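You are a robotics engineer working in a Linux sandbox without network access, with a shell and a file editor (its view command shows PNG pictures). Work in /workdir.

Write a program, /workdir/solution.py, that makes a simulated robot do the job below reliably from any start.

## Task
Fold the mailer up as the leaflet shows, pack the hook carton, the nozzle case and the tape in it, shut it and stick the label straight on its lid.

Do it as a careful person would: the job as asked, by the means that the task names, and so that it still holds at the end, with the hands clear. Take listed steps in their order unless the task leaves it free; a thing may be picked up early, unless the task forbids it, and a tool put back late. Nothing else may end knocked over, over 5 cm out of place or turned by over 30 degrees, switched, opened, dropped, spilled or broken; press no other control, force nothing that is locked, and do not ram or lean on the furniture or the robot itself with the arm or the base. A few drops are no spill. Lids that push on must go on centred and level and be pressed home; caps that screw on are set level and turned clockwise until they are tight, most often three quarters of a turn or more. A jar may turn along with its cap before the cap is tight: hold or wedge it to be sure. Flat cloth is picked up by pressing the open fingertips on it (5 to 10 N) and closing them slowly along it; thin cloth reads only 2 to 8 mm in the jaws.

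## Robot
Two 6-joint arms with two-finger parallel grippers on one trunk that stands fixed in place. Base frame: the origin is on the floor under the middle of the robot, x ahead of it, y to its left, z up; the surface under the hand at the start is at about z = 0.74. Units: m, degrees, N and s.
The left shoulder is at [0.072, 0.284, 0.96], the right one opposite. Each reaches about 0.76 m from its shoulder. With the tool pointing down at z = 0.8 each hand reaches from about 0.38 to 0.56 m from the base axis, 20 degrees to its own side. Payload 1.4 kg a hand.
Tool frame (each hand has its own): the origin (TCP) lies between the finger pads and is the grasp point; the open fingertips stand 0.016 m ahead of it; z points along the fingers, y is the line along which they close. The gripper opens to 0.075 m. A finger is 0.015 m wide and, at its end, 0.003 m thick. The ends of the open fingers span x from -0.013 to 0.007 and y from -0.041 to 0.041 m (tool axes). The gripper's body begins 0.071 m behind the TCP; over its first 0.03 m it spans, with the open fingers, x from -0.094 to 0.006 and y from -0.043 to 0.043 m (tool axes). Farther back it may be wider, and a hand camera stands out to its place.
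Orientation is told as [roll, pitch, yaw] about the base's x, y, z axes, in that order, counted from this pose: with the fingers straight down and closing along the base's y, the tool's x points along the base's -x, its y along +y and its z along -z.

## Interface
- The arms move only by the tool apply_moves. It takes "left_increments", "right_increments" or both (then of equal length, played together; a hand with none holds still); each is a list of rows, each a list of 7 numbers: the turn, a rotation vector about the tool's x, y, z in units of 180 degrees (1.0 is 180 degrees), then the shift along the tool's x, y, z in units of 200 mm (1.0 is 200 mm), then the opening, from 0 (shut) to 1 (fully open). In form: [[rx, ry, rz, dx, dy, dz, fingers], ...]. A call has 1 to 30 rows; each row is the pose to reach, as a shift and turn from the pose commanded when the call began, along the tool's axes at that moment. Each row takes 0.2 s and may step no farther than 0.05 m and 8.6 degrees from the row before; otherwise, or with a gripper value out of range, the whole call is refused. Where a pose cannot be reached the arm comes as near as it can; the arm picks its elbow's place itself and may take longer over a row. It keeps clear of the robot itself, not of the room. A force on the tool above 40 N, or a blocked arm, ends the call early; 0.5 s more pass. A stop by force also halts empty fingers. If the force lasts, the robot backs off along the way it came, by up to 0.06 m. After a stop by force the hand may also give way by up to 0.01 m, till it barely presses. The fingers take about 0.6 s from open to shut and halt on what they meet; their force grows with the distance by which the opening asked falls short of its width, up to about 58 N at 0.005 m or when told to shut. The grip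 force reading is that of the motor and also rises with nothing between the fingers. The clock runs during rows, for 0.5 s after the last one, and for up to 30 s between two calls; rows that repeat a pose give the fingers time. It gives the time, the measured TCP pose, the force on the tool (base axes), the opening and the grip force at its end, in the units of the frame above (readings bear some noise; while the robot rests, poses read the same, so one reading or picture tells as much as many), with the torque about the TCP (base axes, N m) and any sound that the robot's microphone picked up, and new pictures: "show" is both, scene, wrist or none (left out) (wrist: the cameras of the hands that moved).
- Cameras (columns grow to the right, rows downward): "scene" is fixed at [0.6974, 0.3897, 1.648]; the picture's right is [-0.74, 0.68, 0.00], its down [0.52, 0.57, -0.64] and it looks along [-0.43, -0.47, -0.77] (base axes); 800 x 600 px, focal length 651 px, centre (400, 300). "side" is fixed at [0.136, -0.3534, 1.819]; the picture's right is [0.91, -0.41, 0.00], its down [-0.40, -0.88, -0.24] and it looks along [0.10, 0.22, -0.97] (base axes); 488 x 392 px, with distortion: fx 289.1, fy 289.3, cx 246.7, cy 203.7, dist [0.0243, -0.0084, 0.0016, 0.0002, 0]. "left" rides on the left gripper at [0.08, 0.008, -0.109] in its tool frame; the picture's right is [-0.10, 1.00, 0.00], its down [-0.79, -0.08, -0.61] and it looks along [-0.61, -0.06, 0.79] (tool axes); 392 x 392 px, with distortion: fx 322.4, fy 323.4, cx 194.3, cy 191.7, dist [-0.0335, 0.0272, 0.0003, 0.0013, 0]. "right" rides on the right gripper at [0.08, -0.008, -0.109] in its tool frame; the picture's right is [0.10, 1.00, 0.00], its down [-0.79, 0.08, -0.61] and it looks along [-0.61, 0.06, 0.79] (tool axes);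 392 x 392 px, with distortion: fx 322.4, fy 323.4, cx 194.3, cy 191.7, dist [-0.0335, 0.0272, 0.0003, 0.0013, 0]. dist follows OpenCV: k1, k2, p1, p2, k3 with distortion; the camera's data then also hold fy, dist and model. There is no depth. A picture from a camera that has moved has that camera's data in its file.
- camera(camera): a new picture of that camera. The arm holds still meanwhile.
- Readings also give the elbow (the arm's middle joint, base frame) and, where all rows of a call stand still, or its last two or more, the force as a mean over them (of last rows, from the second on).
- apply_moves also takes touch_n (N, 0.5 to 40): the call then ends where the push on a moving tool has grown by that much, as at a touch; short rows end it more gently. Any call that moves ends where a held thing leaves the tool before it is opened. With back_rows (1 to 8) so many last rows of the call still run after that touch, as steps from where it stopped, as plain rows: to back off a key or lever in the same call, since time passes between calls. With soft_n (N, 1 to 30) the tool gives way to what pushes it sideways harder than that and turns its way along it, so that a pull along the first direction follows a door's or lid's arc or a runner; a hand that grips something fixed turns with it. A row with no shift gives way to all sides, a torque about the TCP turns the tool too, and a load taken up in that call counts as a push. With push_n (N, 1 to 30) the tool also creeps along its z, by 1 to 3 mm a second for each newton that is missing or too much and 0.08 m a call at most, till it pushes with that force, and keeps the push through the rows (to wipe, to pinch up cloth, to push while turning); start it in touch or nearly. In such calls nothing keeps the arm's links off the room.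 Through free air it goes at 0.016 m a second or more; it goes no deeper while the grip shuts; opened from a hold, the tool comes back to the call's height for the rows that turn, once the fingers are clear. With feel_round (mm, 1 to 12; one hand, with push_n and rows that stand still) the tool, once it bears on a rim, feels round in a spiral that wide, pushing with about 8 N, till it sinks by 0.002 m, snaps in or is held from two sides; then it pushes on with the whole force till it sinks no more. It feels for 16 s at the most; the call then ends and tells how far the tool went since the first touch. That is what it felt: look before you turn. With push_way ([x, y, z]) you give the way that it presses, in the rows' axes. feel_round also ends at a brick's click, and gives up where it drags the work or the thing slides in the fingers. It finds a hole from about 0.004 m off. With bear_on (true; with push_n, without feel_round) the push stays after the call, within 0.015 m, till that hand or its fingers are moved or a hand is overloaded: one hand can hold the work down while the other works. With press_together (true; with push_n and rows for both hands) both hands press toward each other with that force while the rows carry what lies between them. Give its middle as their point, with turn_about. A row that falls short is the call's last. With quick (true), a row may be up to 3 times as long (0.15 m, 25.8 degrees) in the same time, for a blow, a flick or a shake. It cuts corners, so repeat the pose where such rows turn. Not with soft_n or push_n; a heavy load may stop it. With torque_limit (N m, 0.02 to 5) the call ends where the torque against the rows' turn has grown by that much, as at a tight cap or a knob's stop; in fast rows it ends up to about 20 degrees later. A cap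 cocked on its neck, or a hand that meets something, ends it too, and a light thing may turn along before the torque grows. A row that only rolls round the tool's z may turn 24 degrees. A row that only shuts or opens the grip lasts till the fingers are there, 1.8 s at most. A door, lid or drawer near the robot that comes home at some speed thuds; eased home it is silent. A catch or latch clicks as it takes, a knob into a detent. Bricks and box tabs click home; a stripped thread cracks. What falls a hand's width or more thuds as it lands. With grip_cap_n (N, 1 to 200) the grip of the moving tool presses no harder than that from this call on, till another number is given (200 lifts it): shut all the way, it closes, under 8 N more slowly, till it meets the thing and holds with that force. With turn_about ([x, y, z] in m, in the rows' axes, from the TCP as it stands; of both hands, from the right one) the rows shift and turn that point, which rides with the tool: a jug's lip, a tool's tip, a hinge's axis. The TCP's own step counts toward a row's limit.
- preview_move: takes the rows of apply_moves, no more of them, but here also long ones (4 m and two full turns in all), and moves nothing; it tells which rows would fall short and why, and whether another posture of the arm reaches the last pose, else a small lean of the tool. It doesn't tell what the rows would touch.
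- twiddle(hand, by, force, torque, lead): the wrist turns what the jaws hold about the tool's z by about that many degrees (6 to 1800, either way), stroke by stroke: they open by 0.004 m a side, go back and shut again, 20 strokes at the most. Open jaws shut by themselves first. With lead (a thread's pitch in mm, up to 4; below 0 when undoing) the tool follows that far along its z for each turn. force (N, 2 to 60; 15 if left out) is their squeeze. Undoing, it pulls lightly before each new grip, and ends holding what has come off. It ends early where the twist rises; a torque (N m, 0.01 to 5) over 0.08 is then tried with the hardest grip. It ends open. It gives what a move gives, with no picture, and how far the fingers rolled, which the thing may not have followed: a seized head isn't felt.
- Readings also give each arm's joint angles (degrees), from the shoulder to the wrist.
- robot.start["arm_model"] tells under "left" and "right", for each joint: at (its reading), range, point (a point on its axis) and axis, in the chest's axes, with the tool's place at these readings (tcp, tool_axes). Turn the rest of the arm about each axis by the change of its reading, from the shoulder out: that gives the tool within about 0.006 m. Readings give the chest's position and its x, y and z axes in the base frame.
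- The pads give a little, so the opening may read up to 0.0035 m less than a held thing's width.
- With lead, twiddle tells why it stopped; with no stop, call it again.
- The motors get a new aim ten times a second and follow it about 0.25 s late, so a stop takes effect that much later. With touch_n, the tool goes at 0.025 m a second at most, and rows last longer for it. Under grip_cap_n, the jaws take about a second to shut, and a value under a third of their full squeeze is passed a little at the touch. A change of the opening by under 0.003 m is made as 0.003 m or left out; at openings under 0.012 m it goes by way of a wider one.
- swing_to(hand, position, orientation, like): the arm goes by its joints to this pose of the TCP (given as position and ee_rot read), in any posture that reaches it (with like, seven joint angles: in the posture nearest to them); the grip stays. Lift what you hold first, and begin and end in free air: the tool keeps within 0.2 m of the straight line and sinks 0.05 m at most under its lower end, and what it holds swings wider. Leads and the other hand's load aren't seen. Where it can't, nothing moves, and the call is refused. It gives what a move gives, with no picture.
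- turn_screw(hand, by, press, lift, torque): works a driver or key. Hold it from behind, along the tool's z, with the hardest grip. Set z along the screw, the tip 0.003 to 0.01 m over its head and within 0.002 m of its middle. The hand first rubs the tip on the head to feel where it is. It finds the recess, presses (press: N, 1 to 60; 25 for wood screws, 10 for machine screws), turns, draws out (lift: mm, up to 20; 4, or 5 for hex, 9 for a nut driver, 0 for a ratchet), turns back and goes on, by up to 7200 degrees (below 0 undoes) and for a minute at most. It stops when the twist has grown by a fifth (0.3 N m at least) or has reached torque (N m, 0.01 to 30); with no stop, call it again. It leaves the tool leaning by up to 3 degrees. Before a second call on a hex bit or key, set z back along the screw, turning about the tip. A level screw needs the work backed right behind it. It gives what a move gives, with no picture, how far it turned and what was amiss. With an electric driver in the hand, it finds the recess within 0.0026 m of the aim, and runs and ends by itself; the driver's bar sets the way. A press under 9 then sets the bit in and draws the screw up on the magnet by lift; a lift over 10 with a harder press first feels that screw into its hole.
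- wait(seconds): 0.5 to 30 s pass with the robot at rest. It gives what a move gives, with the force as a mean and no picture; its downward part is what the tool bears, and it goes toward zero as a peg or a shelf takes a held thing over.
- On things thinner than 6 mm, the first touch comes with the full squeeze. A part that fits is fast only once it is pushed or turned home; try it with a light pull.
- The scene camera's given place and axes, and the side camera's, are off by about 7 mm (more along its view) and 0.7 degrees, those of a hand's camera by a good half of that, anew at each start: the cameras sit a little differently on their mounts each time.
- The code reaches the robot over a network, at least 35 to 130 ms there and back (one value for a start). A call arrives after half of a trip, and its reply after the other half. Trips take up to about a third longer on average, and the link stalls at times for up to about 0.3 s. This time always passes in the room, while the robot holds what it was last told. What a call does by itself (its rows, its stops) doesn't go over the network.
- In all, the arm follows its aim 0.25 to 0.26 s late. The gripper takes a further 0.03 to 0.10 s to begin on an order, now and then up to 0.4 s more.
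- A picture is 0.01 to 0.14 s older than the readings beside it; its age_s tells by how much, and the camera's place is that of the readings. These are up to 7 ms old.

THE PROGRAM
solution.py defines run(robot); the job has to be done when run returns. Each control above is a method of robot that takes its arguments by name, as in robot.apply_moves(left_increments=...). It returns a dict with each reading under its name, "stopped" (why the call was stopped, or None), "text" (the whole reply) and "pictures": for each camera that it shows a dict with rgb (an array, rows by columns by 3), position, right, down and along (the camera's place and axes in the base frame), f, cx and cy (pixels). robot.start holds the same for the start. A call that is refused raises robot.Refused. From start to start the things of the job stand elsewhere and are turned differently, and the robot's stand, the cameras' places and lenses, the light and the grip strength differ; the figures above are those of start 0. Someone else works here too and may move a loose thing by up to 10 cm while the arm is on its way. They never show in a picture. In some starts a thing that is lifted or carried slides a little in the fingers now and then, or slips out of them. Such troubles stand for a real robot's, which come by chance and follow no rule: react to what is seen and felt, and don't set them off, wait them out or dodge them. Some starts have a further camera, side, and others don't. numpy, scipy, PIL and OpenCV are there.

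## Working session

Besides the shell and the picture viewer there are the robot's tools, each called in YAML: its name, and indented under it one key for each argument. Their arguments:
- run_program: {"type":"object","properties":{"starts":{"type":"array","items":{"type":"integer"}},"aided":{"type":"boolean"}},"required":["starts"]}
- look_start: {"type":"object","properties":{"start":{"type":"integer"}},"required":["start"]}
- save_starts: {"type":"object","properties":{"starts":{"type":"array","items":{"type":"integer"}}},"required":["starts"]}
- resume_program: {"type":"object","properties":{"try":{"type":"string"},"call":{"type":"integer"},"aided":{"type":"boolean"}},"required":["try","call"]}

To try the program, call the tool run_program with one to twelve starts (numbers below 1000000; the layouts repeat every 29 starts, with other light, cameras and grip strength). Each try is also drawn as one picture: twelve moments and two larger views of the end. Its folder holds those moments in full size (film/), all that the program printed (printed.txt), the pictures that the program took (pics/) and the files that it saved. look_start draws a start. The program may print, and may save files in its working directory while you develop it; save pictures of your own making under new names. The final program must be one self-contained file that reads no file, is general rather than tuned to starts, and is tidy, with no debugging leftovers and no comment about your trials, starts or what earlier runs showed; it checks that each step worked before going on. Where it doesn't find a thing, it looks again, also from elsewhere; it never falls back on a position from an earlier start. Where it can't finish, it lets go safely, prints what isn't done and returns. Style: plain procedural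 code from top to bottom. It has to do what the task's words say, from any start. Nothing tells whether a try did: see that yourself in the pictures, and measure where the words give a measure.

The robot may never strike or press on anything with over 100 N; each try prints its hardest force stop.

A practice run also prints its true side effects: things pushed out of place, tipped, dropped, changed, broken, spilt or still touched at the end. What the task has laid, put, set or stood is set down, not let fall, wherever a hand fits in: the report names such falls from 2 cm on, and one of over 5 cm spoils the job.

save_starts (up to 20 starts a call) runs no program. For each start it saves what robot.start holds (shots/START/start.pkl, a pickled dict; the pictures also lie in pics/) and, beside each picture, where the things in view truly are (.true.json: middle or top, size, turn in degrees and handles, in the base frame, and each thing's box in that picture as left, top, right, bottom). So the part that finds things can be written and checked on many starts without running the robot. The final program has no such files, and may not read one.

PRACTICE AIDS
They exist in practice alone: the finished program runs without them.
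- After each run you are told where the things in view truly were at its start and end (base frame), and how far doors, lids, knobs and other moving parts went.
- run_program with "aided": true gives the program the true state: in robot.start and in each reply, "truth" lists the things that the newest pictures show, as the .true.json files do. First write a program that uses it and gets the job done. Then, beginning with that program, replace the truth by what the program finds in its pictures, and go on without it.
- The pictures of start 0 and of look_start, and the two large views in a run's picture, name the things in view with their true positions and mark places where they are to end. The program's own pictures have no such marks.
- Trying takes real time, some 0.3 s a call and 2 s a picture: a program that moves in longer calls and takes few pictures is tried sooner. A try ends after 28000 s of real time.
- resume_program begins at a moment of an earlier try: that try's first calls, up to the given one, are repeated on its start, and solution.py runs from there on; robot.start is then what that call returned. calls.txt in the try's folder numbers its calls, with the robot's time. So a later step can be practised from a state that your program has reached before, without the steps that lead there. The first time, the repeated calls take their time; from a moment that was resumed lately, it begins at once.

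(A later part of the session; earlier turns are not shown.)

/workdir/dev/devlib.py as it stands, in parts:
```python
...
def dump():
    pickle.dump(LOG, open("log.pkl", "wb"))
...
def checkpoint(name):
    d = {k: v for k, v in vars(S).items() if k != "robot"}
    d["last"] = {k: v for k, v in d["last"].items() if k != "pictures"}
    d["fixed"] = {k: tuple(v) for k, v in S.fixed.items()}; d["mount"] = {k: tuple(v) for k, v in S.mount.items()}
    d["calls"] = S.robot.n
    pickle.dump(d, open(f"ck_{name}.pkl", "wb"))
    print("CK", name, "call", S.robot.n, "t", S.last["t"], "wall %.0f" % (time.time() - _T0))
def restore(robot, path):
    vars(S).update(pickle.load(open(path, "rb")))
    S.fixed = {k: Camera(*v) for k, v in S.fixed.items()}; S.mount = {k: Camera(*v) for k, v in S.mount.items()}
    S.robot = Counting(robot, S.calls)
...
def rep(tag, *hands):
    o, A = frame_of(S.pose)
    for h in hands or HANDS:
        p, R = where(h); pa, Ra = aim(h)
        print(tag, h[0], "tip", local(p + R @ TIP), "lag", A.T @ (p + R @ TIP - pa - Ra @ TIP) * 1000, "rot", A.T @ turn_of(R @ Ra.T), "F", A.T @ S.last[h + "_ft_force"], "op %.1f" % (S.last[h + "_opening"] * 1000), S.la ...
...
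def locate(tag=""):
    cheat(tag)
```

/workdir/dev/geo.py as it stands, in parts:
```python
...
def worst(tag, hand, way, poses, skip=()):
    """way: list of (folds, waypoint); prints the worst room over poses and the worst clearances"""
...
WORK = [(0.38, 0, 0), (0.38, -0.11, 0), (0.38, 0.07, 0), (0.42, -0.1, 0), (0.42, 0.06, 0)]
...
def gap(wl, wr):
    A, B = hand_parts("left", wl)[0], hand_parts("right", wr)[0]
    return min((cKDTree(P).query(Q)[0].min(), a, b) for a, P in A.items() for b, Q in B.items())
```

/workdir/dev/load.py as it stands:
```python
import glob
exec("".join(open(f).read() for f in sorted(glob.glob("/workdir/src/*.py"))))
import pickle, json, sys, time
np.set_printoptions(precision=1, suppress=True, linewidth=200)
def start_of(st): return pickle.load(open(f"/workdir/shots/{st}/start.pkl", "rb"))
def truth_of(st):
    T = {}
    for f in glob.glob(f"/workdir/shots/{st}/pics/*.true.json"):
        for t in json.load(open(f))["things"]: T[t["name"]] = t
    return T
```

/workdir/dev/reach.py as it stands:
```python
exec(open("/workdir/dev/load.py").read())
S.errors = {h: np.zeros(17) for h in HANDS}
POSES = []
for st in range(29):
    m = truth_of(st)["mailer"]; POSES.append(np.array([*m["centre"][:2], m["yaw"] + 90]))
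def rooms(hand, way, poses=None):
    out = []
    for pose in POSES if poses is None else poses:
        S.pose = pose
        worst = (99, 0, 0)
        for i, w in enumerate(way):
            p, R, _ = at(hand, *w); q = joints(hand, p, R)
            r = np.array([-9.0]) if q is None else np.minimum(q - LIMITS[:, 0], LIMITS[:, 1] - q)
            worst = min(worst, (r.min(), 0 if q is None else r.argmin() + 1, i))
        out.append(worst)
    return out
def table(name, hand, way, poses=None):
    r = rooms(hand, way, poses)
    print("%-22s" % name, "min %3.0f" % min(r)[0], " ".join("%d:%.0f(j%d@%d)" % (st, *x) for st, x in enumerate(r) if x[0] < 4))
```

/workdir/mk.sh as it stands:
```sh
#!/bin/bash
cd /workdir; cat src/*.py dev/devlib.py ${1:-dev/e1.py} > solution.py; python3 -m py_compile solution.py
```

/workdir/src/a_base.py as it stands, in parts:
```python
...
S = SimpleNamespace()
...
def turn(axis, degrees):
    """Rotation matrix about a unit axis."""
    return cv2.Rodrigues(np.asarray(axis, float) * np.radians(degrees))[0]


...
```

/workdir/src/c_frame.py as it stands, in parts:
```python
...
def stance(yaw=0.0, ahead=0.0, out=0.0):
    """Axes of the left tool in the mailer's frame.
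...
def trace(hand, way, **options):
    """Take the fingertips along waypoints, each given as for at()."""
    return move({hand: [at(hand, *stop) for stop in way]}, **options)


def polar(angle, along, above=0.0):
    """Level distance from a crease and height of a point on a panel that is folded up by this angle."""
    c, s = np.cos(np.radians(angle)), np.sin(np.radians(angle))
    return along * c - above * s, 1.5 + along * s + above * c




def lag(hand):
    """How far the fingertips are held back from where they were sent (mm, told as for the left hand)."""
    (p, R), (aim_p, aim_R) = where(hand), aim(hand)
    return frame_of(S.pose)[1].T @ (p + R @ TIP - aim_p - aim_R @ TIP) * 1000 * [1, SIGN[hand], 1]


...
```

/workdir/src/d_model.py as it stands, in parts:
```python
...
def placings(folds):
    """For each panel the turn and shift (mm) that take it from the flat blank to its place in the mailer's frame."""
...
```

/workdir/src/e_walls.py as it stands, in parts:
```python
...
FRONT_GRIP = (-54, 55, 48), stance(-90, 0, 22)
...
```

View /workdir/v/a.png

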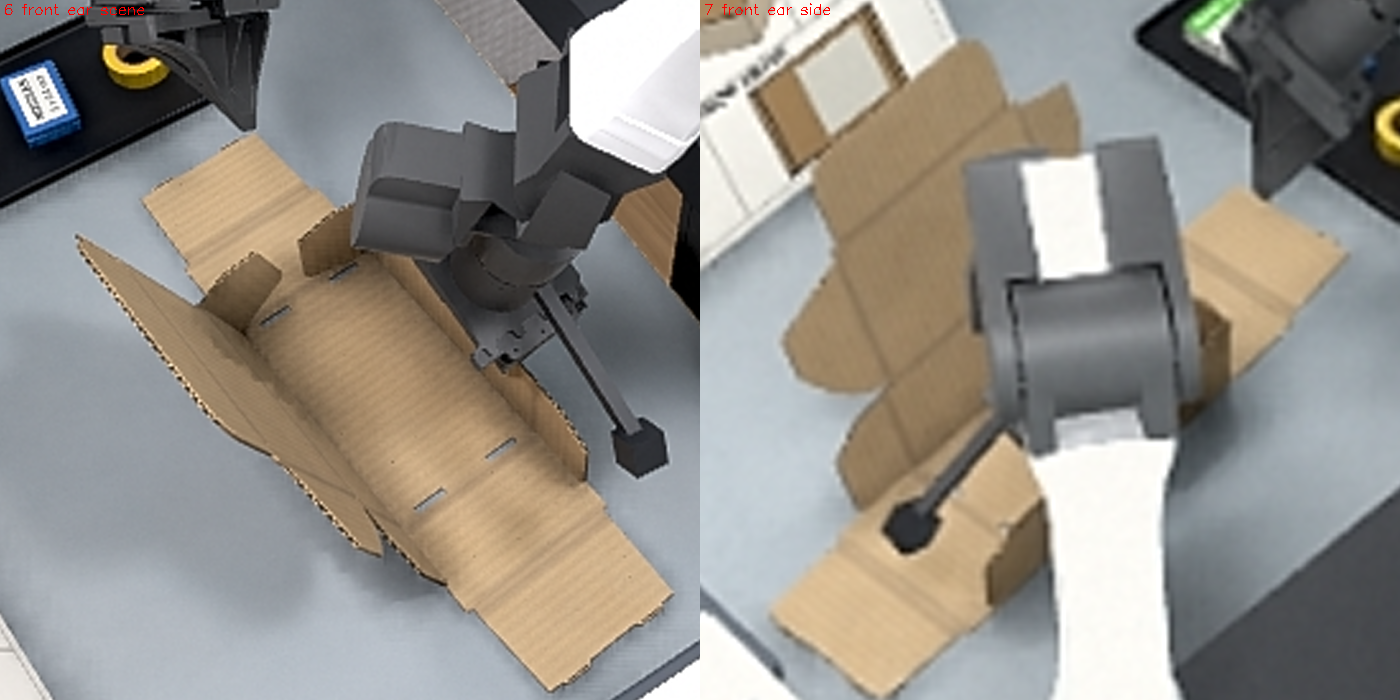

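```bash
cd /workdir && cat > dev/p1.py <<'EOF'
exec(open("/workdir/dev/geo.py").read())
base = {"back": 84, "front": 90, "right back ear": 80, "right front ear": 80, "left back ear": 10, "right wing": -10}
H = (*FRONT_GRIP, 3)
def tilt(out, ahead, yaw=0): return turn(X, -out) @ stance(yaw, ahead)
def on_inner(A, BC, along, u=0, off=0):
    R, p = placings({"left outer": A, "left top": BC / 2, "left inner": BC / 2})["left inner"]
    return R @ [u, 165.1 + along, -off] + p
def F(A, BC): return dict(base, **{"right outer": A, "right top": BC / 2, "right inner": BC / 2})
def show(tag, way, skip):
    for i, (f, w) in enumerate(way):
        worst(tag, "right", [(f, w)], WORK, skip)
        g = []
        for pose in WORK:
            S.pose = np.array(pose, float); g.append(gap(H, w))
        print("      tip", np.round(w[0]), "gap %.0f %s %s" % min(g))
if __name__ == "__main__":
    way = []
    for a in (50, 70, 90):
        d, z = polar(a, 175, -7); way.append((dict(base, back=max(a, 64)), ((54 + d, 58, z), stance(0, 0, 70), 0)))
    show("push", way, ("lid", "flap"))
    way = [(F(A, BC), (on_inner(A, BC, al, u), tilt(out, ah), op, 1)) for A, BC, al, u, out, ah, op in [
        (0, 0, 62, 0, 8, 3, 55), (10, 20, 62, 0, 15, 3, 55), (30, 30, 56, 0, 35, 10, 55), (60, 30, 50, 0, 40, 20, 45), (88, 25, 50, 0, 35, 25, 35)]]
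    show("p1", way, ("inner",))
    way = [(F(A, BC), (on_inner(A, BC, al, u), tilt(out, ah), op, -1)) for A, BC, al, u, out, ah, op in [
        (40, 10, 45, -8, 55, 15, 10), (70, 15, 45, -8, 45, 20, 10), (90, 30, 45, -8, 30, 25, 30), (90, 60, 45, -8, 15, 25, 60), (90, 90, 45, -8, 0, 25, 62), (90, 130, 45, -8, 0, 25, 52), (90, 160, 48, -8, 0, 25, 32), (90, 180, 50, -8, 0, 25, 10)]]
    show("p2", way, ("inner", "outer", "top"))
EOF
python3 dev/p1.py
```

```text
push     0 room  -9 j0 (0.38, -0.11, 0) | 38 finger/right wing; 42 house/right wing; 53 house/flap
      tip [172.  58. 131.] gap 184 house cam
push     0 room  -9 j0 (0.42, -0.1, 0) | 10 finger/right wing; 27 house/right wing; 57 house/flap
      tip [120.  58. 164.] gap 137 house finger
push     0 room  16 j4 (0.42, -0.1, 0) | 13 finger/right wing; 27 house/right wing; 57 house/flap
      tip [ 61.  58. 176.] gap 88 house finger
p1       0 room  53 j4 (0.42, -0.1, 0) | 7 finger/right top; 12 finger/right outer; 34 house/right wing
      tip [  0. 227.   0.] gap 178 house house
p1       0 room  44 j4 (0.42, -0.1, 0) | 35 finger/right wing; 37 house/right wing; 42 finger/right top
      tip [  0. 218.  45.] gap 170 house finger
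p1       0 room  45 j4 (0.42, -0.1, 0) | 52 finger/right wing; 54 finger/right top; 61 finger/right outer
      tip [  0. 184.  87.] gap 143 house finger
p1       0 room  45 j3 (0.38, 0, 0) | 46 finger/right top; 52 finger/right outer; 57 cam/body
      tip [  0. 129. 114.] gap 94 house finger
p1       0 room  41 j3 (0.38, -0.11, 0) | 46 finger/right top; 46 house/flap; 47 finger/flap
      tip [  0.  76. 120.] gap 50 house finger
p2       0 room  32 j5 (0.42, -0.1, 0) | 57 cam/body; 66 house/right inner; 70 house/table
      tip [ -8. 178.  82.] gap 193 house finger
p2       0 room  39 j3 (0.38, 0, 0) | 49 cam/body; 55 finger/right front ear; 63 finger/right back ear
      tip [ -8. 122. 114.] gap 129 house finger
p2       0 room  38 j3 (0.38, -0.11, 0) | 35 finger/right front ear; 42 cam/body; 47 finger/right back ear
      tip [ -8.  70. 113.] gap 80 house finger
p2       0 room  40 j3 (0.38, -0.11, 0) | 24 finger/right front ear; 34 house/flap; 35 finger/right back ear
      tip [-8. 52. 96.] gap 52 house finger
p2       0 room  44 j3 (0.38, -0.11, 0) | 16 finger/right front ear; 27 finger/right back ear; 32 house/flap
      tip [-8. 44. 73.] gap 25 house finger
p2       0 room  41 j3 (0.38, -0.11, 0) | 4 finger/right front ear; 10 finger/right back ear; 23 finger/front
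      tip [-8. 52. 42.] gap 26 arm arm
p2       0 room  39 j3 (0.38, -0.11, 0) | 1 finger/right front ear; 5 finger/right back ear; 15 finger/front
      tip [-8. 69. 23.] gap 32 house arm
p2       0 room  38 j3 (0.38, -0.11, 0) | 0 finger/right front ear; 3 finger/right back ear; 11 finger/base
      tip [-8. 85. 17.] gap 35 house arm
```

```bash
cd /workdir && sed -i '/locate("peak")/d' src/f_sides.py && cat >> src/f_sides.py <<'EOF'


def stand_back_wall(hand):
    """Push the lid forward from behind till the back wall is upright."""
    def stop(angle, v):
        back, z = polar(angle, 175, -7)
        return (54 + back, v, z), stance(0, 10, 65), 0

    trace(hand, [stop(57, 170), stop(57, 58)])
    trace(hand, [stop(angle, 58) for angle in (70, 82, 93)], step=0.015)
    trace(hand, [stop(75, 58), stop(75, 170)])


def on_inner_wall(outer, roll, along, u=0.0):
    """Point on the outer face of the left inner wall, so far from its crease."""
    R, p = placings({"left outer": outer, "left top": roll / 2, "left inner": roll / 2})["left inner"]
    return R @ [u, 165.1 + along, 0] + p


def leaning(out, ahead):
    """Axes of a tool that points ahead and keeps its pads level along u."""
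    return turn(X, -out) @ stance(0, ahead)
EOF
cat > dev/e1.py <<'EOF'
def run(robot):
    restore(robot, "/workdir/runs/053_start28/ck_a.pkl")
    hand = "right"
    trace(hand, [((20, 200, 170), stance(0, 10, 45), 0)])
    stand_back_wall(hand); locate("stood")
    def pad(out, z): return (0, 227.3 + out, z), stance(0, 3, 8), 55, 1
    trace(hand, [((20, 220, 130), stance(0, 3, 25), 55), pad(10, 50), pad(10, 12)]); checkpoint("a")
    trace(hand, [pad(10, -5)], step=0.005)
    floor = lag(hand)[2] - 5
    trace(hand, [pad(9, floor - 0.5), pad(-14, floor - 0.5)], step=0.005)
    def st(A, BC, al, out, ah, op): return on_inner_wall(A, BC, al) + [0, 0, floor - 1], leaning(out, ah), op, 1
    trace(hand, [st(3, 10, 48, 8, 3, 55), st(8, 20, 48, 12, 3, 55), st(15, 25, 48, 20, 3, 55)], step=0.02); locate("15"); rep("", hand)
    trace(hand, [st(30, 30, 48, 35, 10, 55)], step=0.02); locate("30"); rep("", hand)
    trace(hand, [st(45, 30, 48, 40, 15, 50), st(60, 30, 48, 40, 20, 45)], step=0.02); locate("60"); rep("", hand)
    trace(hand, [st(75, 30, 48, 40, 25, 45), st(90, 35, 48, 40, 25, 45)], step=0.02); locate("90"); rep("", hand)
    trace(hand, [st(60, 20, 48, 40, 20, 45), st(30, 10, 55, 45, 15, 55), st(25, 0, 90, 45, 15, 55)], step=0.02); locate("off"); rep("", hand); checkpoint("b")
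    dump()
EOF
./mk.sh
```

```text
(no output)
```

resume_program:
  try: "053_start28"
  call: 120
  aided: true

```text
start 28: the program ran to its end; ended at 184 s after 2 calls; force stops 0; side effects: order box front is still touched; picture: runs/054_start28/film.png
truly, at the start (base frame, m): mailer middle [0.33, 0.002, 0.741], turned -86.0 degrees; hook carton middle [0.574, -0.285, 0.752], turned -83.0 degrees; mailer inside top [0.334, 0.002, 0.743], turned -86.0 degrees; nozzle case middle [0.494, -0.289, 0.752], turned -93.0 degrees; tape middle [0.414, -0.293, 0.752], turned 93.0 degrees; label middle [0.349, 0.374, 0.815], turned -88.0 degrees; mailer left outer wall middle [0.321, 0.127, 0.741], turned to -0.0 degrees (shut 90.0, open 0.0); mailer left wall top middle [0.319, 0.163, 0.741], turned to 0.0 degrees (shut 90.0, open 0.0); mailer left back ear middle [0.407, 0.121, 0.741], turned to 0.0 degrees (shut 90.0, open 0.0); mailer left front ear middle [0.237, 0.109, 0.741], turned to -0.0 degrees (shut 90.0, open 0.0); mailer left inner wall middle [0.316, 0.198, 0.741], turned to 0.0 degrees (shut 90.0, open 0.0); mailer back wall middle [0.416, 0.007, 0.741], turned to -0.0 degrees (shut 90.0, open 0.0); mailer front wall middle [0.244, -0.004, 0.741], turned to 0.0 degrees (shut 90.0, open 0.0); mailer left lid wing middle [0.494, 0.119, 0.741], turned to 0.0 degrees (shut 90.0, open 0.0); mailer lid middle [0.501, 0.013, 0.741], turned to -0.0 degrees (shut 90.0, open 0.0); mailer right outer wall middle [0.338, -0.124, 0.741], turned to -0.0 degrees (shut 90.0, open 0.0)
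truly, at the end (base frame, m): mailer middle [0.391, 0.045, 0.742], turned -83.0 degrees; hook carton middle [0.574, -0.285, 0.752], turned -83.0 degrees; mailer inside top [0.395, 0.045, 0.743], turned -83.0 degrees; nozzle case middle [0.494, -0.289, 0.752], turned -93.0 degrees; tape middle [0.414, -0.293, 0.752], turned 93.0 degrees; label middle [0.349, 0.374, 0.815], turned -88.0 degrees; mailer left front ear middle [0.324, 0.151, 0.773], turned to 1.1 degrees (shut 90.0, open 0.0); mailer front wall middle [0.338, 0.038, 0.774], turned to 90.2 degrees (shut 90.0, open 0.0); mailer right lid wing middle [0.506, -0.047, 0.848], turned to -16.3 degrees (shut 90.0, open 0.0); mailer left outer wall middle [0.376, 0.17, 0.742], turned to 0.7 degrees (shut 90.0, open 0.0); mailer left wall top middle [0.372, 0.205, 0.742], turned to 1.1 degrees (shut 90.0, open 0.0); mailer left back ear middle [0.442, 0.166, 0.771], turned to 0.6 degrees (shut 90.0, open 0.0); mailer back wall middle [0.456, 0.053, 0.772], turned to 68.8 degrees (shut 90.0, open 0.0); mailer left inner wall middle [0.368, 0.24, 0.744], turned to 0.2 degrees (shut 90.0, open 0.0); mailer right front ear middle [0.372, -0.052, 0.773], turned to 80.0 degrees (shut 90.0, open 0.0); mailer left lid wing middle [0.475, 0.162, 0.851], turned to 0.1 degrees (shut 90.0, open 0.0)
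truly, parts that move: mailer left outer wall turns from 90 (shut) to 0 (open) degrees: -0 at the start, -0 to 0.7 on the way, 0.7 at the end; mailer left wall top turns from 90 (shut) to 0 (open) degrees: 0 at the start, 0 to 1.1 on the way, 1.1 at the end; mailer left back ear turns from 90 (shut) to 0 (open) degrees: 0 at the start, 0 to 0.6 on the way, 0.6 at the end; mailer left front ear turns from 90 (shut) to 0 (open) degrees: -0 at the start, -0 to 1.2 on the way, 1.1 at the end; mailer left inner wall turns from 90 (shut) to 0 (open) degrees: 0 at the start, 0 to 0.2 on the way, 0.2 at the end; mailer back wall turns from 90 (shut) to 0 (open) degrees: -0 at the start, -0 to 78.8 on the way, 68.8 at the end; mailer front wall turns from 90 (shut) to 0 (open) degrees: 0 at the start, 0 to 90.2 on the way, 90.2 at the end; mailer left lid wing turns from 90 (shut) to 0 (open) degrees: 0 at the start, 0 to 0.1 on the way, 0.1 at the end
ROOM right [-90, 6]
SHORT None ["right hand out of reach, approached as far as the arm can: row 5 (row 5: the arm can't take that pose from this posture; short by 0.018 m and 5.0 degrees)"]
```

```bash
cd /workdir && cat > dev/p3.py <<'EOF'
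exec(open("/workdir/dev/p1.py").read().split("if __name__")[0])
for ah, out in ((25, 55), (35, 55), (30, 65), (30, 45)):
    axes = stance(0, ah, out)
    def stop(angle, deep):
        back, z = polar(angle, 172, -1.5)
        return np.array([54 + back, 77.5, z]) + axes @ [-7, 0, deep], axes, 0
    print(ah, out)
    for a, d in ((57, -25), (57, 22), (70, 22), (92, 22), (75, -25)):
        worst("push", "right", [(dict(base, back=max(a, 64)), stop(a, d))], [(0.39, y, 0) for y in (-0.12, 0, 0.13)], ("lid", "flap"))
EOF
python3 dev/p3.py
```

```text
25 55
push     0 room  30 j5 (0.39, -0.12, 0) | 22 finger/right wing; 74 house/right wing; 109 cam/right wing
push     0 room  32 j5 (0.39, -0.12, 0) | 19 finger/right wing; 37 house/right wing; 40 house/flap
push     0 room  32 j5 (0.39, -0.12, 0) | 7 finger/right wing; 37 house/right wing; 47 house/flap
push     0 room  31 j5 (0.39, -0.12, 0) | 4 finger/right wing; 37 house/right wing; 42 house/flap
push     0 room  30 j5 (0.39, -0.12, 0) | 24 finger/right wing; 81 house/right wing; 119 finger/right back ear
35 55
push     0 room  29 j5 (0.39, -0.12, 0) | 20 finger/right wing; 71 house/right wing; 104 cam/right wing
push     0 room  31 j5 (0.39, -0.12, 0) | 17 finger/right wing; 36 house/right wing; 42 house/flap
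push     0 room  31 j5 (0.39, -0.12, 0) | 7 finger/right wing; 37 house/right wing; 51 house/flap
push     0 room  31 j5 (0.39, -0.12, 0) | 5 finger/right wing; 37 house/right wing; 44 house/flap
push     0 room  28 j5 (0.39, -0.12, 0) | 23 finger/right wing; 80 house/right wing; 118 finger/right back ear
30 65
push     0 room  20 j5 (0.39, -0.12, 0) | 21 finger/right wing; 67 house/right wing; 99 cam/right wing
push     0 room  21 j5 (0.39, -0.12, 0) | 18 finger/right wing; 33 house/right wing; 48 house/flap
push     0 room  21 j5 (0.39, -0.12, 0) | 7 finger/right wing; 28 house/right wing; 54 house/flap
push     0 room  20 j5 (0.39, -0.12, 0) | 5 finger/right wing; 26 house/right wing; 50 house/flap
push     0 room  20 j5 (0.39, -0.12, 0) | 21 finger/right wing; 71 house/right wing; 116 finger/right back ear
30 45
push     0 room  40 j5 (0.39, -0.12, 0) | 21 finger/right wing; 79 house/right wing; 81 house/flap
push     0 room  42 j3 (0.39, 0.13, 0) | 18 finger/right wing; 34 house/flap; 41 house/right wing
push     0 room  42 j5 (0.39, -0.12, 0) | 7 finger/right wing; 45 house/flap; 47 house/right wing
push     0 room  42 j5 (0.39, -0.12, 0) | 5 finger/right wing; 37 house/flap; 48 house/right wing
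push     0 room  40 j5 (0.39, -0.12, 0) | 25 finger/right wing; 91 house/right wing; 121 finger/right back ear
```

```bash
cd /workdir && python3 - <<'EOF'
s = open("src/f_sides.py").read()
a = s.index("def stand_back_wall"); b = s.index("def on_inner_wall")
s = s[:a] + '''def stand_back_wall(hand):
    """Hook the fingers behind the lid's edge and draw it forward till the back wall is upright."""
    axes = stance(0, 25, 55)

    def stop(angle, deep):
        back, z = polar(angle, 176, -1.5)
        return np.array([54 + back, 77.5, z]) + axes @ [-7, 0, deep], axes, 0

    trace(hand, [stop(70, -60), stop(54, -25), stop(54, 22)])
    trace(hand, [stop(angle, 22) for angle in (70, 82, 93)], step=0.015)
    trace(hand, [stop(76, 22), stop(76, -50)])


''' + s[b:]
open("src/f_sides.py", "w").write(s)
EOF
./mk.sh
```

```text
(no output)
```

resume_program:
  try: "053_start28"
  call: 120
  aided: true

```text
start 28: the program ran to its end; ended at 205 s after 24 calls; force stops 0; side effects: order box front is still touched; picture: runs/055_start28/film.png
truly, at the start (base frame, m): mailer middle [0.33, 0.002, 0.741], turned -86.0 degrees; hook carton middle [0.574, -0.285, 0.752], turned -83.0 degrees; mailer inside top [0.334, 0.002, 0.743], turned -86.0 degrees; nozzle case middle [0.494, -0.289, 0.752], turned -93.0 degrees; tape middle [0.414, -0.293, 0.752], turned 93.0 degrees; label middle [0.349, 0.374, 0.815], turned -88.0 degrees; mailer left outer wall middle [0.321, 0.127, 0.741], turned to -0.0 degrees (shut 90.0, open 0.0); mailer left wall top middle [0.319, 0.163, 0.741], turned to 0.0 degrees (shut 90.0, open 0.0); mailer left back ear middle [0.407, 0.121, 0.741], turned to 0.0 degrees (shut 90.0, open 0.0); mailer left front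 ear middle [0.237, 0.109, 0.741], turned to -0.0 degrees (shut 90.0, open 0.0); mailer left inner wall middle [0.316, 0.198, 0.741], turned to 0.0 degrees (shut 90.0, open 0.0); mailer back wall middle [0.416, 0.007, 0.741], turned to -0.0 degrees (shut 90.0, open 0.0); mailer front wall middle [0.244, -0.004, 0.741], turned to 0.0 degrees (shut 90.0, open 0.0); mailer left lid wing middle [0.494, 0.119, 0.741], turned to 0.0 degrees (shut 90.0, open 0.0); mailer lid middle [0.501, 0.013, 0.741], turned to -0.0 degrees (shut 90.0, open 0.0); mailer right outer wall middle [0.338, -0.124, 0.741], turned to -0.0 degrees (shut 90.0, open 0.0)
truly, at the end (base frame, m): mailer middle [0.391, 0.045, 0.742], turned -83.0 degrees; hook carton middle [0.574, -0.285, 0.752], turned -83.0 degrees; mailer inside top [0.395, 0.045, 0.743], turned -83.0 degrees; nozzle case middle [0.494, -0.289, 0.752], turned -93.0 degrees; tape middle [0.414, -0.293, 0.752], turned 93.0 degrees; label middle [0.349, 0.374, 0.815], turned -88.0 degrees; mailer left front ear middle [0.324, 0.151, 0.773], turned to 1.1 degrees (shut 90.0, open 0.0); mailer front wall middle [0.338, 0.038, 0.774], turned to 89.8 degrees (shut 90.0, open 0.0); mailer right inner wall middle [0.411, -0.118, 0.817], turned to 3.7 degrees (shut 90.0, open 0.0); mailer left outer wall middle [0.376, 0.17, 0.742], turned to 0.7 degrees (shut 90.0, open 0.0); mailer right wall top middle [0.408, -0.098, 0.788], turned to 9.4 degrees (shut 90.0, open 0.0); mailer left wall top middle [0.372, 0.205, 0.742], turned to 1.1 degrees (shut 90.0, open 0.0); mailer left back ear middle [0.437, 0.165, 0.772], turned to 0.6 degrees (shut 90.0, open 0.0); mailer back wall middle [0.451, 0.052, 0.774], turned to 78.5 degrees (shut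 90.0, open 0.0); mailer right outer wall middle [0.405, -0.072, 0.764], turned to 42.3 degrees (shut 90.0, open 0.0); mailer left lid wing middle [0.455, 0.159, 0.857], turned to 0.1 degrees (shut 90.0, open 0.0)
truly, parts that move: mailer left outer wall turns from 90 (shut) to 0 (open) degrees: -0 at the start, -0 to 0.7 on the way, 0.7 at the end; mailer left wall top turns from 90 (shut) to 0 (open) degrees: 0 at the start, 0 to 1.1 on the way, 1.1 at the end; mailer left back ear turns from 90 (shut) to 0 (open) degrees: 0 at the start, 0 to 0.6 on the way, 0.6 at the end; mailer left front ear turns from 90 (shut) to 0 (open) degrees: -0 at the start, -0 to 1.1 on the way, 1.1 at the end; mailer left inner wall turns from 90 (shut) to 0 (open) degrees: 0 at the start, 0 to 0.2 on the way, 0.2 at the end; mailer back wall turns from 90 (shut) to 0 (open) degrees: -0 at the start, -0 to 92.5 on the way, 78.5 at the end; mailer front wall turns from 90 (shut) to 0 (open) degrees: 0 at the start, 0 to 90.2 on the way, 89.8 at the end; mailer left lid wing turns from 90 (shut) to 0 (open) degrees: 0 at the start, 0 to 0.1 on the way, 0.1 at the end
stood t189 moved [0. 0.] 0 tilt 0 RFE=80? back=82 RBE=78? RW=-16 front=90
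CK a call 127 t 192.0 wall 32
15 t197 moved [0. 0.] 0 tilt 0 RFE=80 RO=8 RT=13 RI=13 back=83 RBE=78 RW=-16 front=90
 r tip [   0.2 -186.4   55.1] lag [  0.2 -12.4  -3.7] rot [-3.6 -0.4  0.4] F [ 2.8 -3.2 -1.8] op 55.5 
30 t198 moved [0. 0.] 0 tilt 0 RFE=81 RO=22 RT=22 RI=15 back=83 RBE=78 RW=-16 front=90
 r tip [   0.1 -162.    90.1] lag [ 0.1 -4.9 -3.6] rot [-1.7  0.   0. ] F [ 2.7 -1.9 -1.8] op 55.5 
60 t200 moved [0. 0.] 0 tilt 0 RFE=87 RO=57 RT=21 RI=12 back=80 RBE=81 RW=-16 front=90
 r tip [   1.2 -114.4  123.3] lag [ 1.2 -2.5 -1.9] rot [-0.4  0.2 -0.1] F [ 4.5  0.  -0.7] op 44.7 
90 t202 moved [0. 0.] 0 tilt 0 RFE=90 RO=90 RT=22 RI=11 back=78 RBE=90 RW=-16 front=90
 r tip [  0.8 -50.9 124.4] lag [ 0.8 -3.1 -1.6] rot [-0.5  0.1  0. ] F [-4.1 -4.   1. ] op 44.7 
off t204 moved [0. 0.] 0 tilt 0 RFE=90? RO=42 RT=9 RI=4 back=78 RBE=90? RW=-16? front=90
 r tip [   0.4 -221.5   87. ] lag [ 0.5 -0.4  0.8] rot [-0.1  0.1  0.1] F [-2.9  1.3  0.1] op 54.6 
CK b call 144 t 204.5 wall 75
```

```bash
cd /workdir && python3 dev/show.py 055 "[0,2,6,8,10,11]" 500 3
```

```text
(no output)
```

View /workdir/v/a.png

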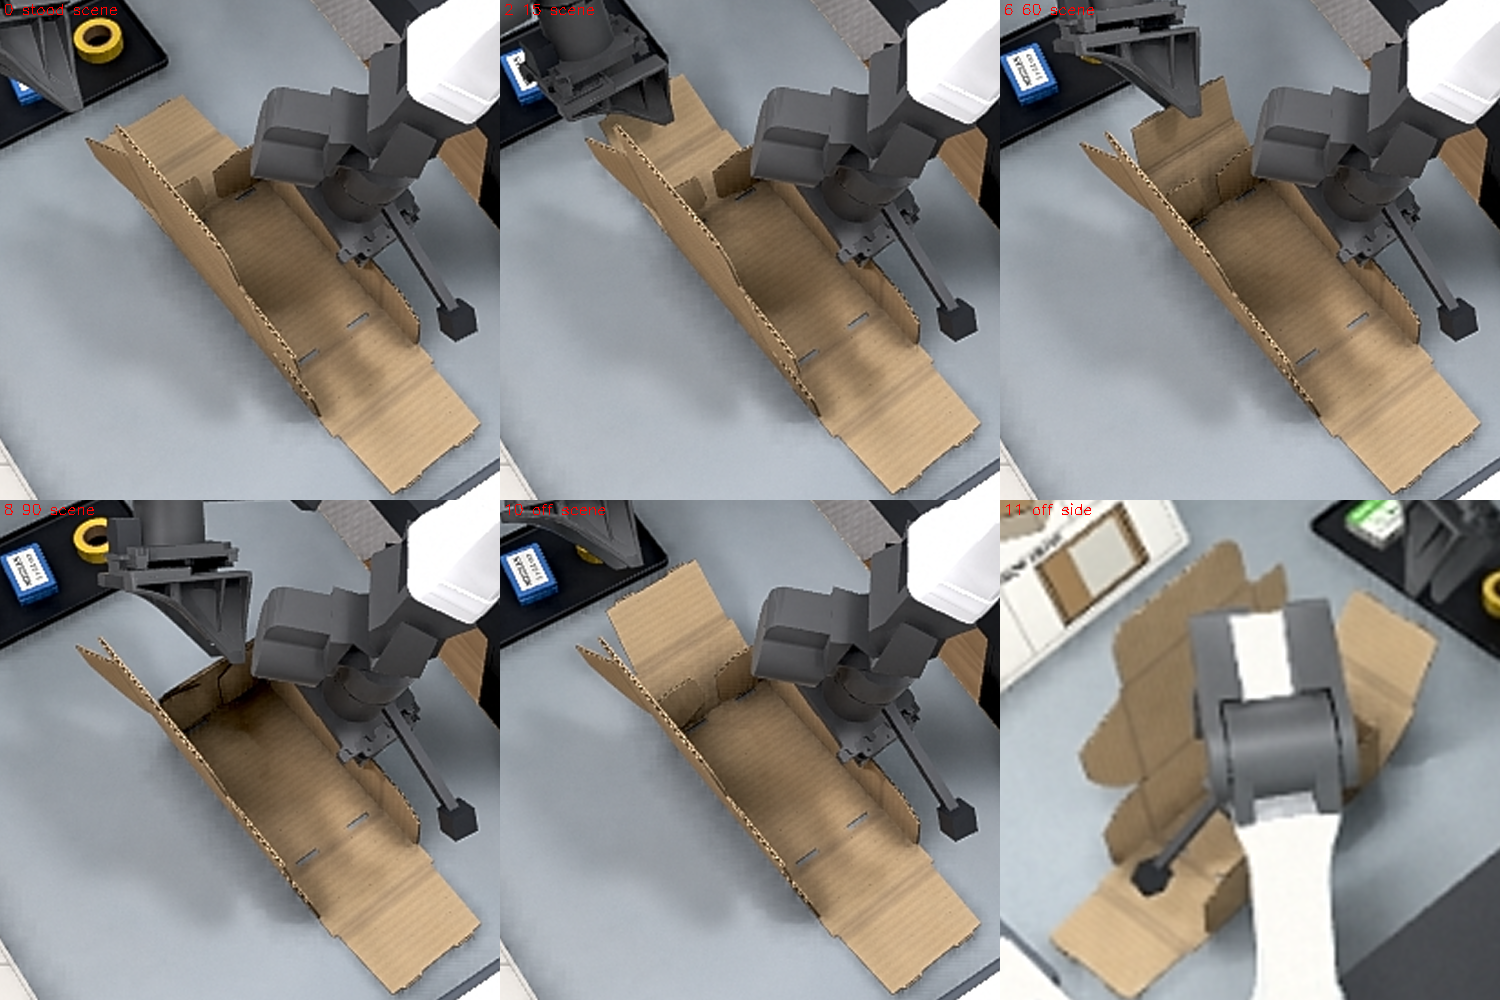

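```bash
cd /workdir && cat > dev/e1.py <<'EOF'
def run(robot):
    restore(robot, "/workdir/runs/055_start28/ck_b.pkl")
    hand = "right"
    def st(A, BC, al, out, ah, op, u=-5):
        axes = leaning(out, ah)
        return on_inner_wall(A, BC, al, u) + 3 * axes[:, 1], axes, op, -1
    trace(hand, [((0, 235, 75), leaning(50, 15), 0), st(25, 5, 45, 50, 15, 0)])
    trace(hand, [st(45, 15, 45, 50, 15, 0), st(70, 20, 45, 45, 20, 0), st(90, 35, 45, 30, 25, 20), st(90, 60, 45, 15, 25, 50)], step=0.02); locate("60"); rep("", hand)
    trace(hand, [st(90, 90, 45, 0, 25, 60)], step=0.015); locate("90"); rep("", hand); checkpoint("a")
    trace(hand, [st(90, 110, 45, 0, 25, 56), st(90, 130, 45, 0, 25, 46)], step=0.01); locate("130"); rep("", hand)
    trace(hand, [st(90, 145, 46, 0, 25, 38), st(90, 160, 48, 0, 25, 28)], step=0.01); locate("160"); rep("", hand)
    trace(hand, [((-5, 90, 14), leaning(0, 25), 22), ((-5, 90, 14), leaning(0, 25), 0)], step=0.01, rest=4); locate("shut"); rep("", hand)
    trace(hand, [((-5, 90, 14), leaning(0, 25), 40)], rest=3)
    trace(hand, [((-5, 90, 100), leaning(0, 25), 40), ((-5, 190, 130), leaning(20, 15), 40)]); locate("off"); checkpoint("b")
    dump()
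EOF
./mk.sh
```

```text
(no output)
```

resume_program:
  try: "055_start28"
  call: 144
  aided: true

```text
start 28: the program ran to its end; ended at 220 s after 20 calls; force stops 0; side effects: order box front is still touched; picture: runs/056_start28/film.png
truly, at the start (base frame, m): mailer middle [0.33, 0.002, 0.741], turned -86.0 degrees; hook carton middle [0.574, -0.285, 0.752], turned -83.0 degrees; mailer inside top [0.334, 0.002, 0.743], turned -86.0 degrees; nozzle case middle [0.494, -0.289, 0.752], turned -93.0 degrees; tape middle [0.414, -0.293, 0.752], turned 93.0 degrees; label middle [0.349, 0.374, 0.815], turned -88.0 degrees; mailer left outer wall middle [0.321, 0.127, 0.741], turned to -0.0 degrees (shut 90.0, open 0.0); mailer left wall top middle [0.319, 0.163, 0.741], turned to 0.0 degrees (shut 90.0, open 0.0); mailer left back ear middle [0.407, 0.121, 0.741], turned to 0.0 degrees (shut 90.0, open 0.0); mailer left front ear middle [0.237, 0.109, 0.741], turned to -0.0 degrees (shut 90.0, open 0.0); mailer left inner wall middle [0.316, 0.198, 0.741], turned to 0.0 degrees (shut 90.0, open 0.0); mailer back wall middle [0.416, 0.007, 0.741], turned to -0.0 degrees (shut 90.0, open 0.0); mailer front wall middle [0.244, -0.004, 0.741], turned to 0.0 degrees (shut 90.0, open 0.0); mailer left lid wing middle [0.494, 0.119, 0.741], turned to 0.0 degrees (shut 90.0, open 0.0); mailer lid middle [0.501, 0.013, 0.741], turned to -0.0 degrees (shut 90.0, open 0.0); mailer right outer wall middle [0.338, -0.124, 0.741], turned to -0.0 degrees (shut 90.0, open 0.0)
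truly, at the end (base frame, m): mailer middle [0.391, 0.044, 0.742], turned -83.0 degrees; hook carton middle [0.574, -0.285, 0.752], turned -83.0 degrees; mailer inside top [0.395, 0.045, 0.743], turned -83.0 degrees; nozzle case middle [0.494, -0.289, 0.752], turned -93.0 degrees; tape middle [0.414, -0.293, 0.752], turned 93.0 degrees; label middle [0.349, 0.374, 0.815], turned -88.0 degrees; mailer left front ear middle [0.325, 0.151, 0.773], turned to 1.1 degrees (shut 90.0, open 0.0); mailer front wall middle [0.338, 0.038, 0.774], turned to 90.0 degrees (shut 90.0, open 0.0); mailer left outer wall middle [0.376, 0.17, 0.742], turned to 0.7 degrees (shut 90.0, open 0.0); mailer right wall top middle [0.408, -0.089, 0.795], turned to 33.6 degrees (shut 90.0, open 0.0); mailer right inner wall middle [0.404, -0.061, 0.813], turned to 68.2 degrees (shut 90.0, open 0.0); mailer left wall top middle [0.372, 0.205, 0.742], turned to 1.1 degrees (shut 90.0, open 0.0); mailer left back ear middle [0.437, 0.165, 0.772], turned to 0.6 degrees (shut 90.0, open 0.0); mailer back wall middle [0.452, 0.052, 0.773], turned to 78.3 degrees (shut 90.0, open 0.0); mailer right lid wing middle [0.487, -0.05, 0.855], turned to -16.3 degrees (shut 90.0, open 0.0); mailer right outer wall middle [0.405, -0.069, 0.767], turned to 50.9 degrees (shut 90.0, open 0.0)
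truly, parts that move: mailer left outer wall turns from 90 (shut) to 0 (open) degrees: -0 at the start, -0 to 0.7 on the way, 0.7 at the end; mailer left wall top turns from 90 (shut) to 0 (open) degrees: 0 at the start, 0 to 1.1 on the way, 1.1 at the end; mailer left back ear turns from 90 (shut) to 0 (open) degrees: 0 at the start, 0 to 0.6 on the way, 0.6 at the end; mailer left front ear turns from 90 (shut) to 0 (open) degrees: -0 at the start, -0 to 1.1 on the way, 1.1 at the end; mailer left inner wall turns from 90 (shut) to 0 (open) degrees: 0 at the start, 0 to 0.2 on the way, 0.2 at the end; mailer back wall turns from 90 (shut) to 0 (open) degrees: -0 at the start, -0 to 92.5 on the way, 78.3 at the end; mailer front wall turns from 90 (shut) to 0 (open) degrees: 0 at the start, 0 to 90.2 on the way, 90 at the end; mailer left lid wing turns from 90 (shut) to 0 (open) degrees: 0 at the start, 0 to 0.1 on the way, 0.1 at the end
60 t209 moved [0. 0.] 0 tilt 0 RFE=90 RO=90 RT=41 RI=17 back=76 RBE=92 RW=-16 front=90
 r tip [ -4.  -75.5  92.6] lag [1.  3.2 3.7] rot [ 1.1 -0.7 -0.1] F [-5.1 -3.6  1.2] op 50.1 
90 t210 moved [0. 0.] 0 tilt 0 RFE=89 RO=89 RT=63 RI=24 back=76 RBE=93 RW=-16 front=90
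 r tip [ -2.9 -71.8  76.7] lag [2.1 4.8 3.8] rot [ 1.1 -1.   0. ] F [-1.1 -1.   3. ] op 60.0 
CK a call 151 t 209.8 wall 85
130 t211 moved [0. 0.] 0 tilt 0 RFE=89 RO=89 RT=65 RI=63 back=76 RBE=93 RW=-16 front=90
 r tip [ -1.8 -74.   45.6] lag [3.2 3.8 4. ] rot [ 0.7 -0.7 -0.2] F [0.3 1.2 1.8] op 45.9 
160 t213 moved [0. 0.] 0 tilt 0 RFE=90 RO=90 RT=57 RI=100 back=77 RBE=92 RW=-16 front=90
 r tip [  0.5 -81.7  29.8] lag [5.5 4.2 6.6] rot [ 0.5 -1.5 -0.4] F [-1.7  0.1  9. ] op 26.7 
shut t215 moved [0. 0.] 0 tilt 0 RFE=90 RO=90 RT=58 RI=122 back=78 RBE=90 RW=-16 front=90
 r tip [  0.3 -89.5  24.2] lag [ 5.3  0.5 10.2] rot [-0.2 -1.3 -0.3] F [-3.4 -1.6 19.4] op 8.1 
off t220 moved [-0.1 -1. ] 0 tilt 0 RFE=90? RO=51 RT=34 RI=68 back=78 RBE=90? RW=-16 front=90
CK b call 164 t 220.2 wall 124
```

```bash
cd /workdir && cat > dev/e1.py <<'EOF'
def run(robot):
    restore(robot, "/workdir/runs/055_start28/ck_b.pkl")
    hand = "right"
    trace(hand, [((10, 230, 170), stance(0, 20, 50), 0)])
    stand_back_wall(hand); locate("stood")
    def st(A, BC, al, out, ah, op, u=-5):
        axes = leaning(out, ah)
        return on_inner_wall(A, BC, al, u) + 3 * axes[:, 1], axes, op, -1
    trace(hand, [((10, 235, 170), leaning(50, 15), 0), ((0, 235, 75), leaning(50, 15), 0), st(25, 5, 45, 50, 15, 0)]); checkpoint("a")
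    trace(hand, [st(45, 15, 45, 50, 15, 0), st(70, 20, 45, 45, 20, 0), st(90, 35, 45, 30, 25, 20), st(90, 60, 45, 15, 25, 50)], step=0.02)
    trace(hand, [st(90, 90, 45, 0, 25, 60)], step=0.015); locate("90"); rep("", hand)
    trace(hand, [st(90, 110, 45, 0, 25, 56), st(90, 130, 45, 0, 25, 46)], step=0.01); locate("130"); rep("", hand)
    trace(hand, [st(90, 145, 46, 0, 25, 38), st(90, 160, 48, 0, 25, 28)], step=0.01); locate("160"); rep("", hand)
    trace(hand, [((-5, 90, 14), leaning(0, 25), 22), ((-5, 90, 14), leaning(0, 25), 0)], step=0.01, rest=4); locate("shut"); rep("", hand); checkpoint("b")
    trace(hand, [((-5, 90, 14), leaning(0, 25), 40)], rest=3)
    trace(hand, [((-5, 90, 100), leaning(0, 25), 40), ((-5, 190, 130), leaning(20, 15), 40)]); locate("off"); checkpoint("c")
    dump()
EOF
./mk.sh
```

```text
(no output)
```

resume_program:
  try: "055_start28"
  call: 144
  aided: true

```text
start 28: the program ran to its end; ended at 230 s after 24 calls; force stops 0; side effects: order box front is still touched; picture: runs/057_start28/film.png
truly, at the start (base frame, m): mailer middle [0.33, 0.002, 0.741], turned -86.0 degrees; hook carton middle [0.574, -0.285, 0.752], turned -83.0 degrees; mailer inside top [0.334, 0.002, 0.743], turned -86.0 degrees; nozzle case middle [0.494, -0.289, 0.752], turned -93.0 degrees; tape middle [0.414, -0.293, 0.752], turned 93.0 degrees; label middle [0.349, 0.374, 0.815], turned -88.0 degrees; mailer left outer wall middle [0.321, 0.127, 0.741], turned to -0.0 degrees (shut 90.0, open 0.0); mailer left wall top middle [0.319, 0.163, 0.741], turned to 0.0 degrees (shut 90.0, open 0.0); mailer left back ear middle [0.407, 0.121, 0.741], turned to 0.0 degrees (shut 90.0, open 0.0); mailer left front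 ear middle [0.237, 0.109, 0.741], turned to -0.0 degrees (shut 90.0, open 0.0); mailer left inner wall middle [0.316, 0.198, 0.741], turned to 0.0 degrees (shut 90.0, open 0.0); mailer back wall middle [0.416, 0.007, 0.741], turned to -0.0 degrees (shut 90.0, open 0.0); mailer front wall middle [0.244, -0.004, 0.741], turned to 0.0 degrees (shut 90.0, open 0.0); mailer left lid wing middle [0.494, 0.119, 0.741], turned to 0.0 degrees (shut 90.0, open 0.0); mailer lid middle [0.501, 0.013, 0.741], turned to -0.0 degrees (shut 90.0, open 0.0); mailer right outer wall middle [0.338, -0.124, 0.741], turned to -0.0 degrees (shut 90.0, open 0.0)
truly, at the end (base frame, m): mailer middle [0.391, 0.044, 0.742], turned -83.0 degrees; hook carton middle [0.574, -0.285, 0.752], turned -83.0 degrees; mailer inside top [0.395, 0.045, 0.743], turned -83.0 degrees; nozzle case middle [0.494, -0.289, 0.752], turned -93.0 degrees; tape middle [0.414, -0.293, 0.752], turned 93.0 degrees; label middle [0.349, 0.374, 0.815], turned -88.0 degrees; mailer left front ear middle [0.325, 0.151, 0.773], turned to 1.1 degrees (shut 90.0, open 0.0); mailer front wall middle [0.338, 0.038, 0.774], turned to 90.0 degrees (shut 90.0, open 0.0); mailer left outer wall middle [0.376, 0.169, 0.742], turned to 0.6 degrees (shut 90.0, open 0.0); mailer right wall top middle [0.408, -0.09, 0.795], turned to 36.6 degrees (shut 90.0, open 0.0); mailer right inner wall middle [0.404, -0.063, 0.815], turned to 62.2 degrees (shut 90.0, open 0.0); mailer left wall top middle [0.372, 0.205, 0.742], turned to 1.1 degrees (shut 90.0, open 0.0); mailer left back ear middle [0.436, 0.164, 0.772], turned to 0.6 degrees (shut 90.0, open 0.0); mailer right lid wing middle [0.483, -0.05, 0.856], turned to -16.3 degrees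 (shut 90.0, open 0.0); mailer back wall middle [0.451, 0.051, 0.774], turned to 80.2 degrees (shut 90.0, open 0.0); mailer right outer wall middle [0.405, -0.069, 0.767], turned to 50.3 degrees (shut 90.0, open 0.0)
truly, parts that move: mailer left outer wall turns from 90 (shut) to 0 (open) degrees: -0 at the start, -0 to 0.7 on the way, 0.6 at the end; mailer left wall top turns from 90 (shut) to 0 (open) degrees: 0 at the start, 0 to 1.1 on the way, 1.1 at the end; mailer left back ear turns from 90 (shut) to 0 (open) degrees: 0 at the start, 0 to 0.6 on the way, 0.6 at the end; mailer left front ear turns from 90 (shut) to 0 (open) degrees: -0 at the start, -0 to 1.1 on the way, 1.1 at the end; mailer left inner wall turns from 90 (shut) to 0 (open) degrees: 0 at the start, 0 to 0.2 on the way, 0.2 at the end; mailer back wall turns from 90 (shut) to 0 (open) degrees: -0 at the start, -0 to 90.8 on the way, 80.2 at the end; mailer front wall turns from 90 (shut) to 0 (open) degrees: 0 at the start, 0 to 90 on the way, 90 at the end; mailer left lid wing turns from 90 (shut) to 0 (open) degrees: 0 at the start, 0 to 0.1 on the way, 0.1 at the end
stood t213 moved [-0.1 -1. ] 0 tilt 0 RFE=90? RO=42? RT=9? RI=4? back=83 RBE=90? RW=-16 front=90
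CK a call 151 t 215.4 wall 29
90 t219 moved [0. 0.] 0 tilt 0 RFE=90 RO=90 RT=50 RI=40 back=79 RBE=90 RW=-16 front=90
 r tip [ -2.5 -72.1  75.4] lag [2.5 4.5 2.5] rot [ 1.3 -0.9  0. ] F [-3.9 -2.7  2.3] op 60.0 
130 t221 moved [0. 0.] 0 tilt 0 RFE=89 RO=88 RT=69 RI=60 back=79 RBE=89 RW=-16 front=90
 r tip [ -1.4 -75.5  46.1] lag [3.6 2.3 4.5] rot [ 0.8 -0.7 -0. ] F [1.8 1.2 1.4] op 46.2 
160 t222 moved [0. 0.] 0 tilt 0 RFE=89 RO=89 RT=67 RI=90 back=79 RBE=90 RW=-16 front=90
 r tip [ -0.4 -80.7  27.6] lag [4.6 5.2 4.4] rot [ 1.3 -1.2 -0.1] F [-0.2  1.2  0.9] op 28.5 
shut t225 moved [0. 0.] 0 tilt 0 RFE=90 RO=90 RT=67 RI=113 back=80 RBE=90 RW=-16 front=90
 r tip [ -0.7 -88.6  19.3] lag [4.3 1.4 5.3] rot [ 0.1 -1.1 -0.1] F [0.3 0.4 9.4] op 8.4 
CK b call 164 t 224.6 wall 58
off t229 moved [0. 0.] 0 tilt 0 RFE=90? RO=50 RT=37 RI=62 back=80 RBE=90? RW=-16 front=90
CK c call 168 t 229.4 wall 72
```

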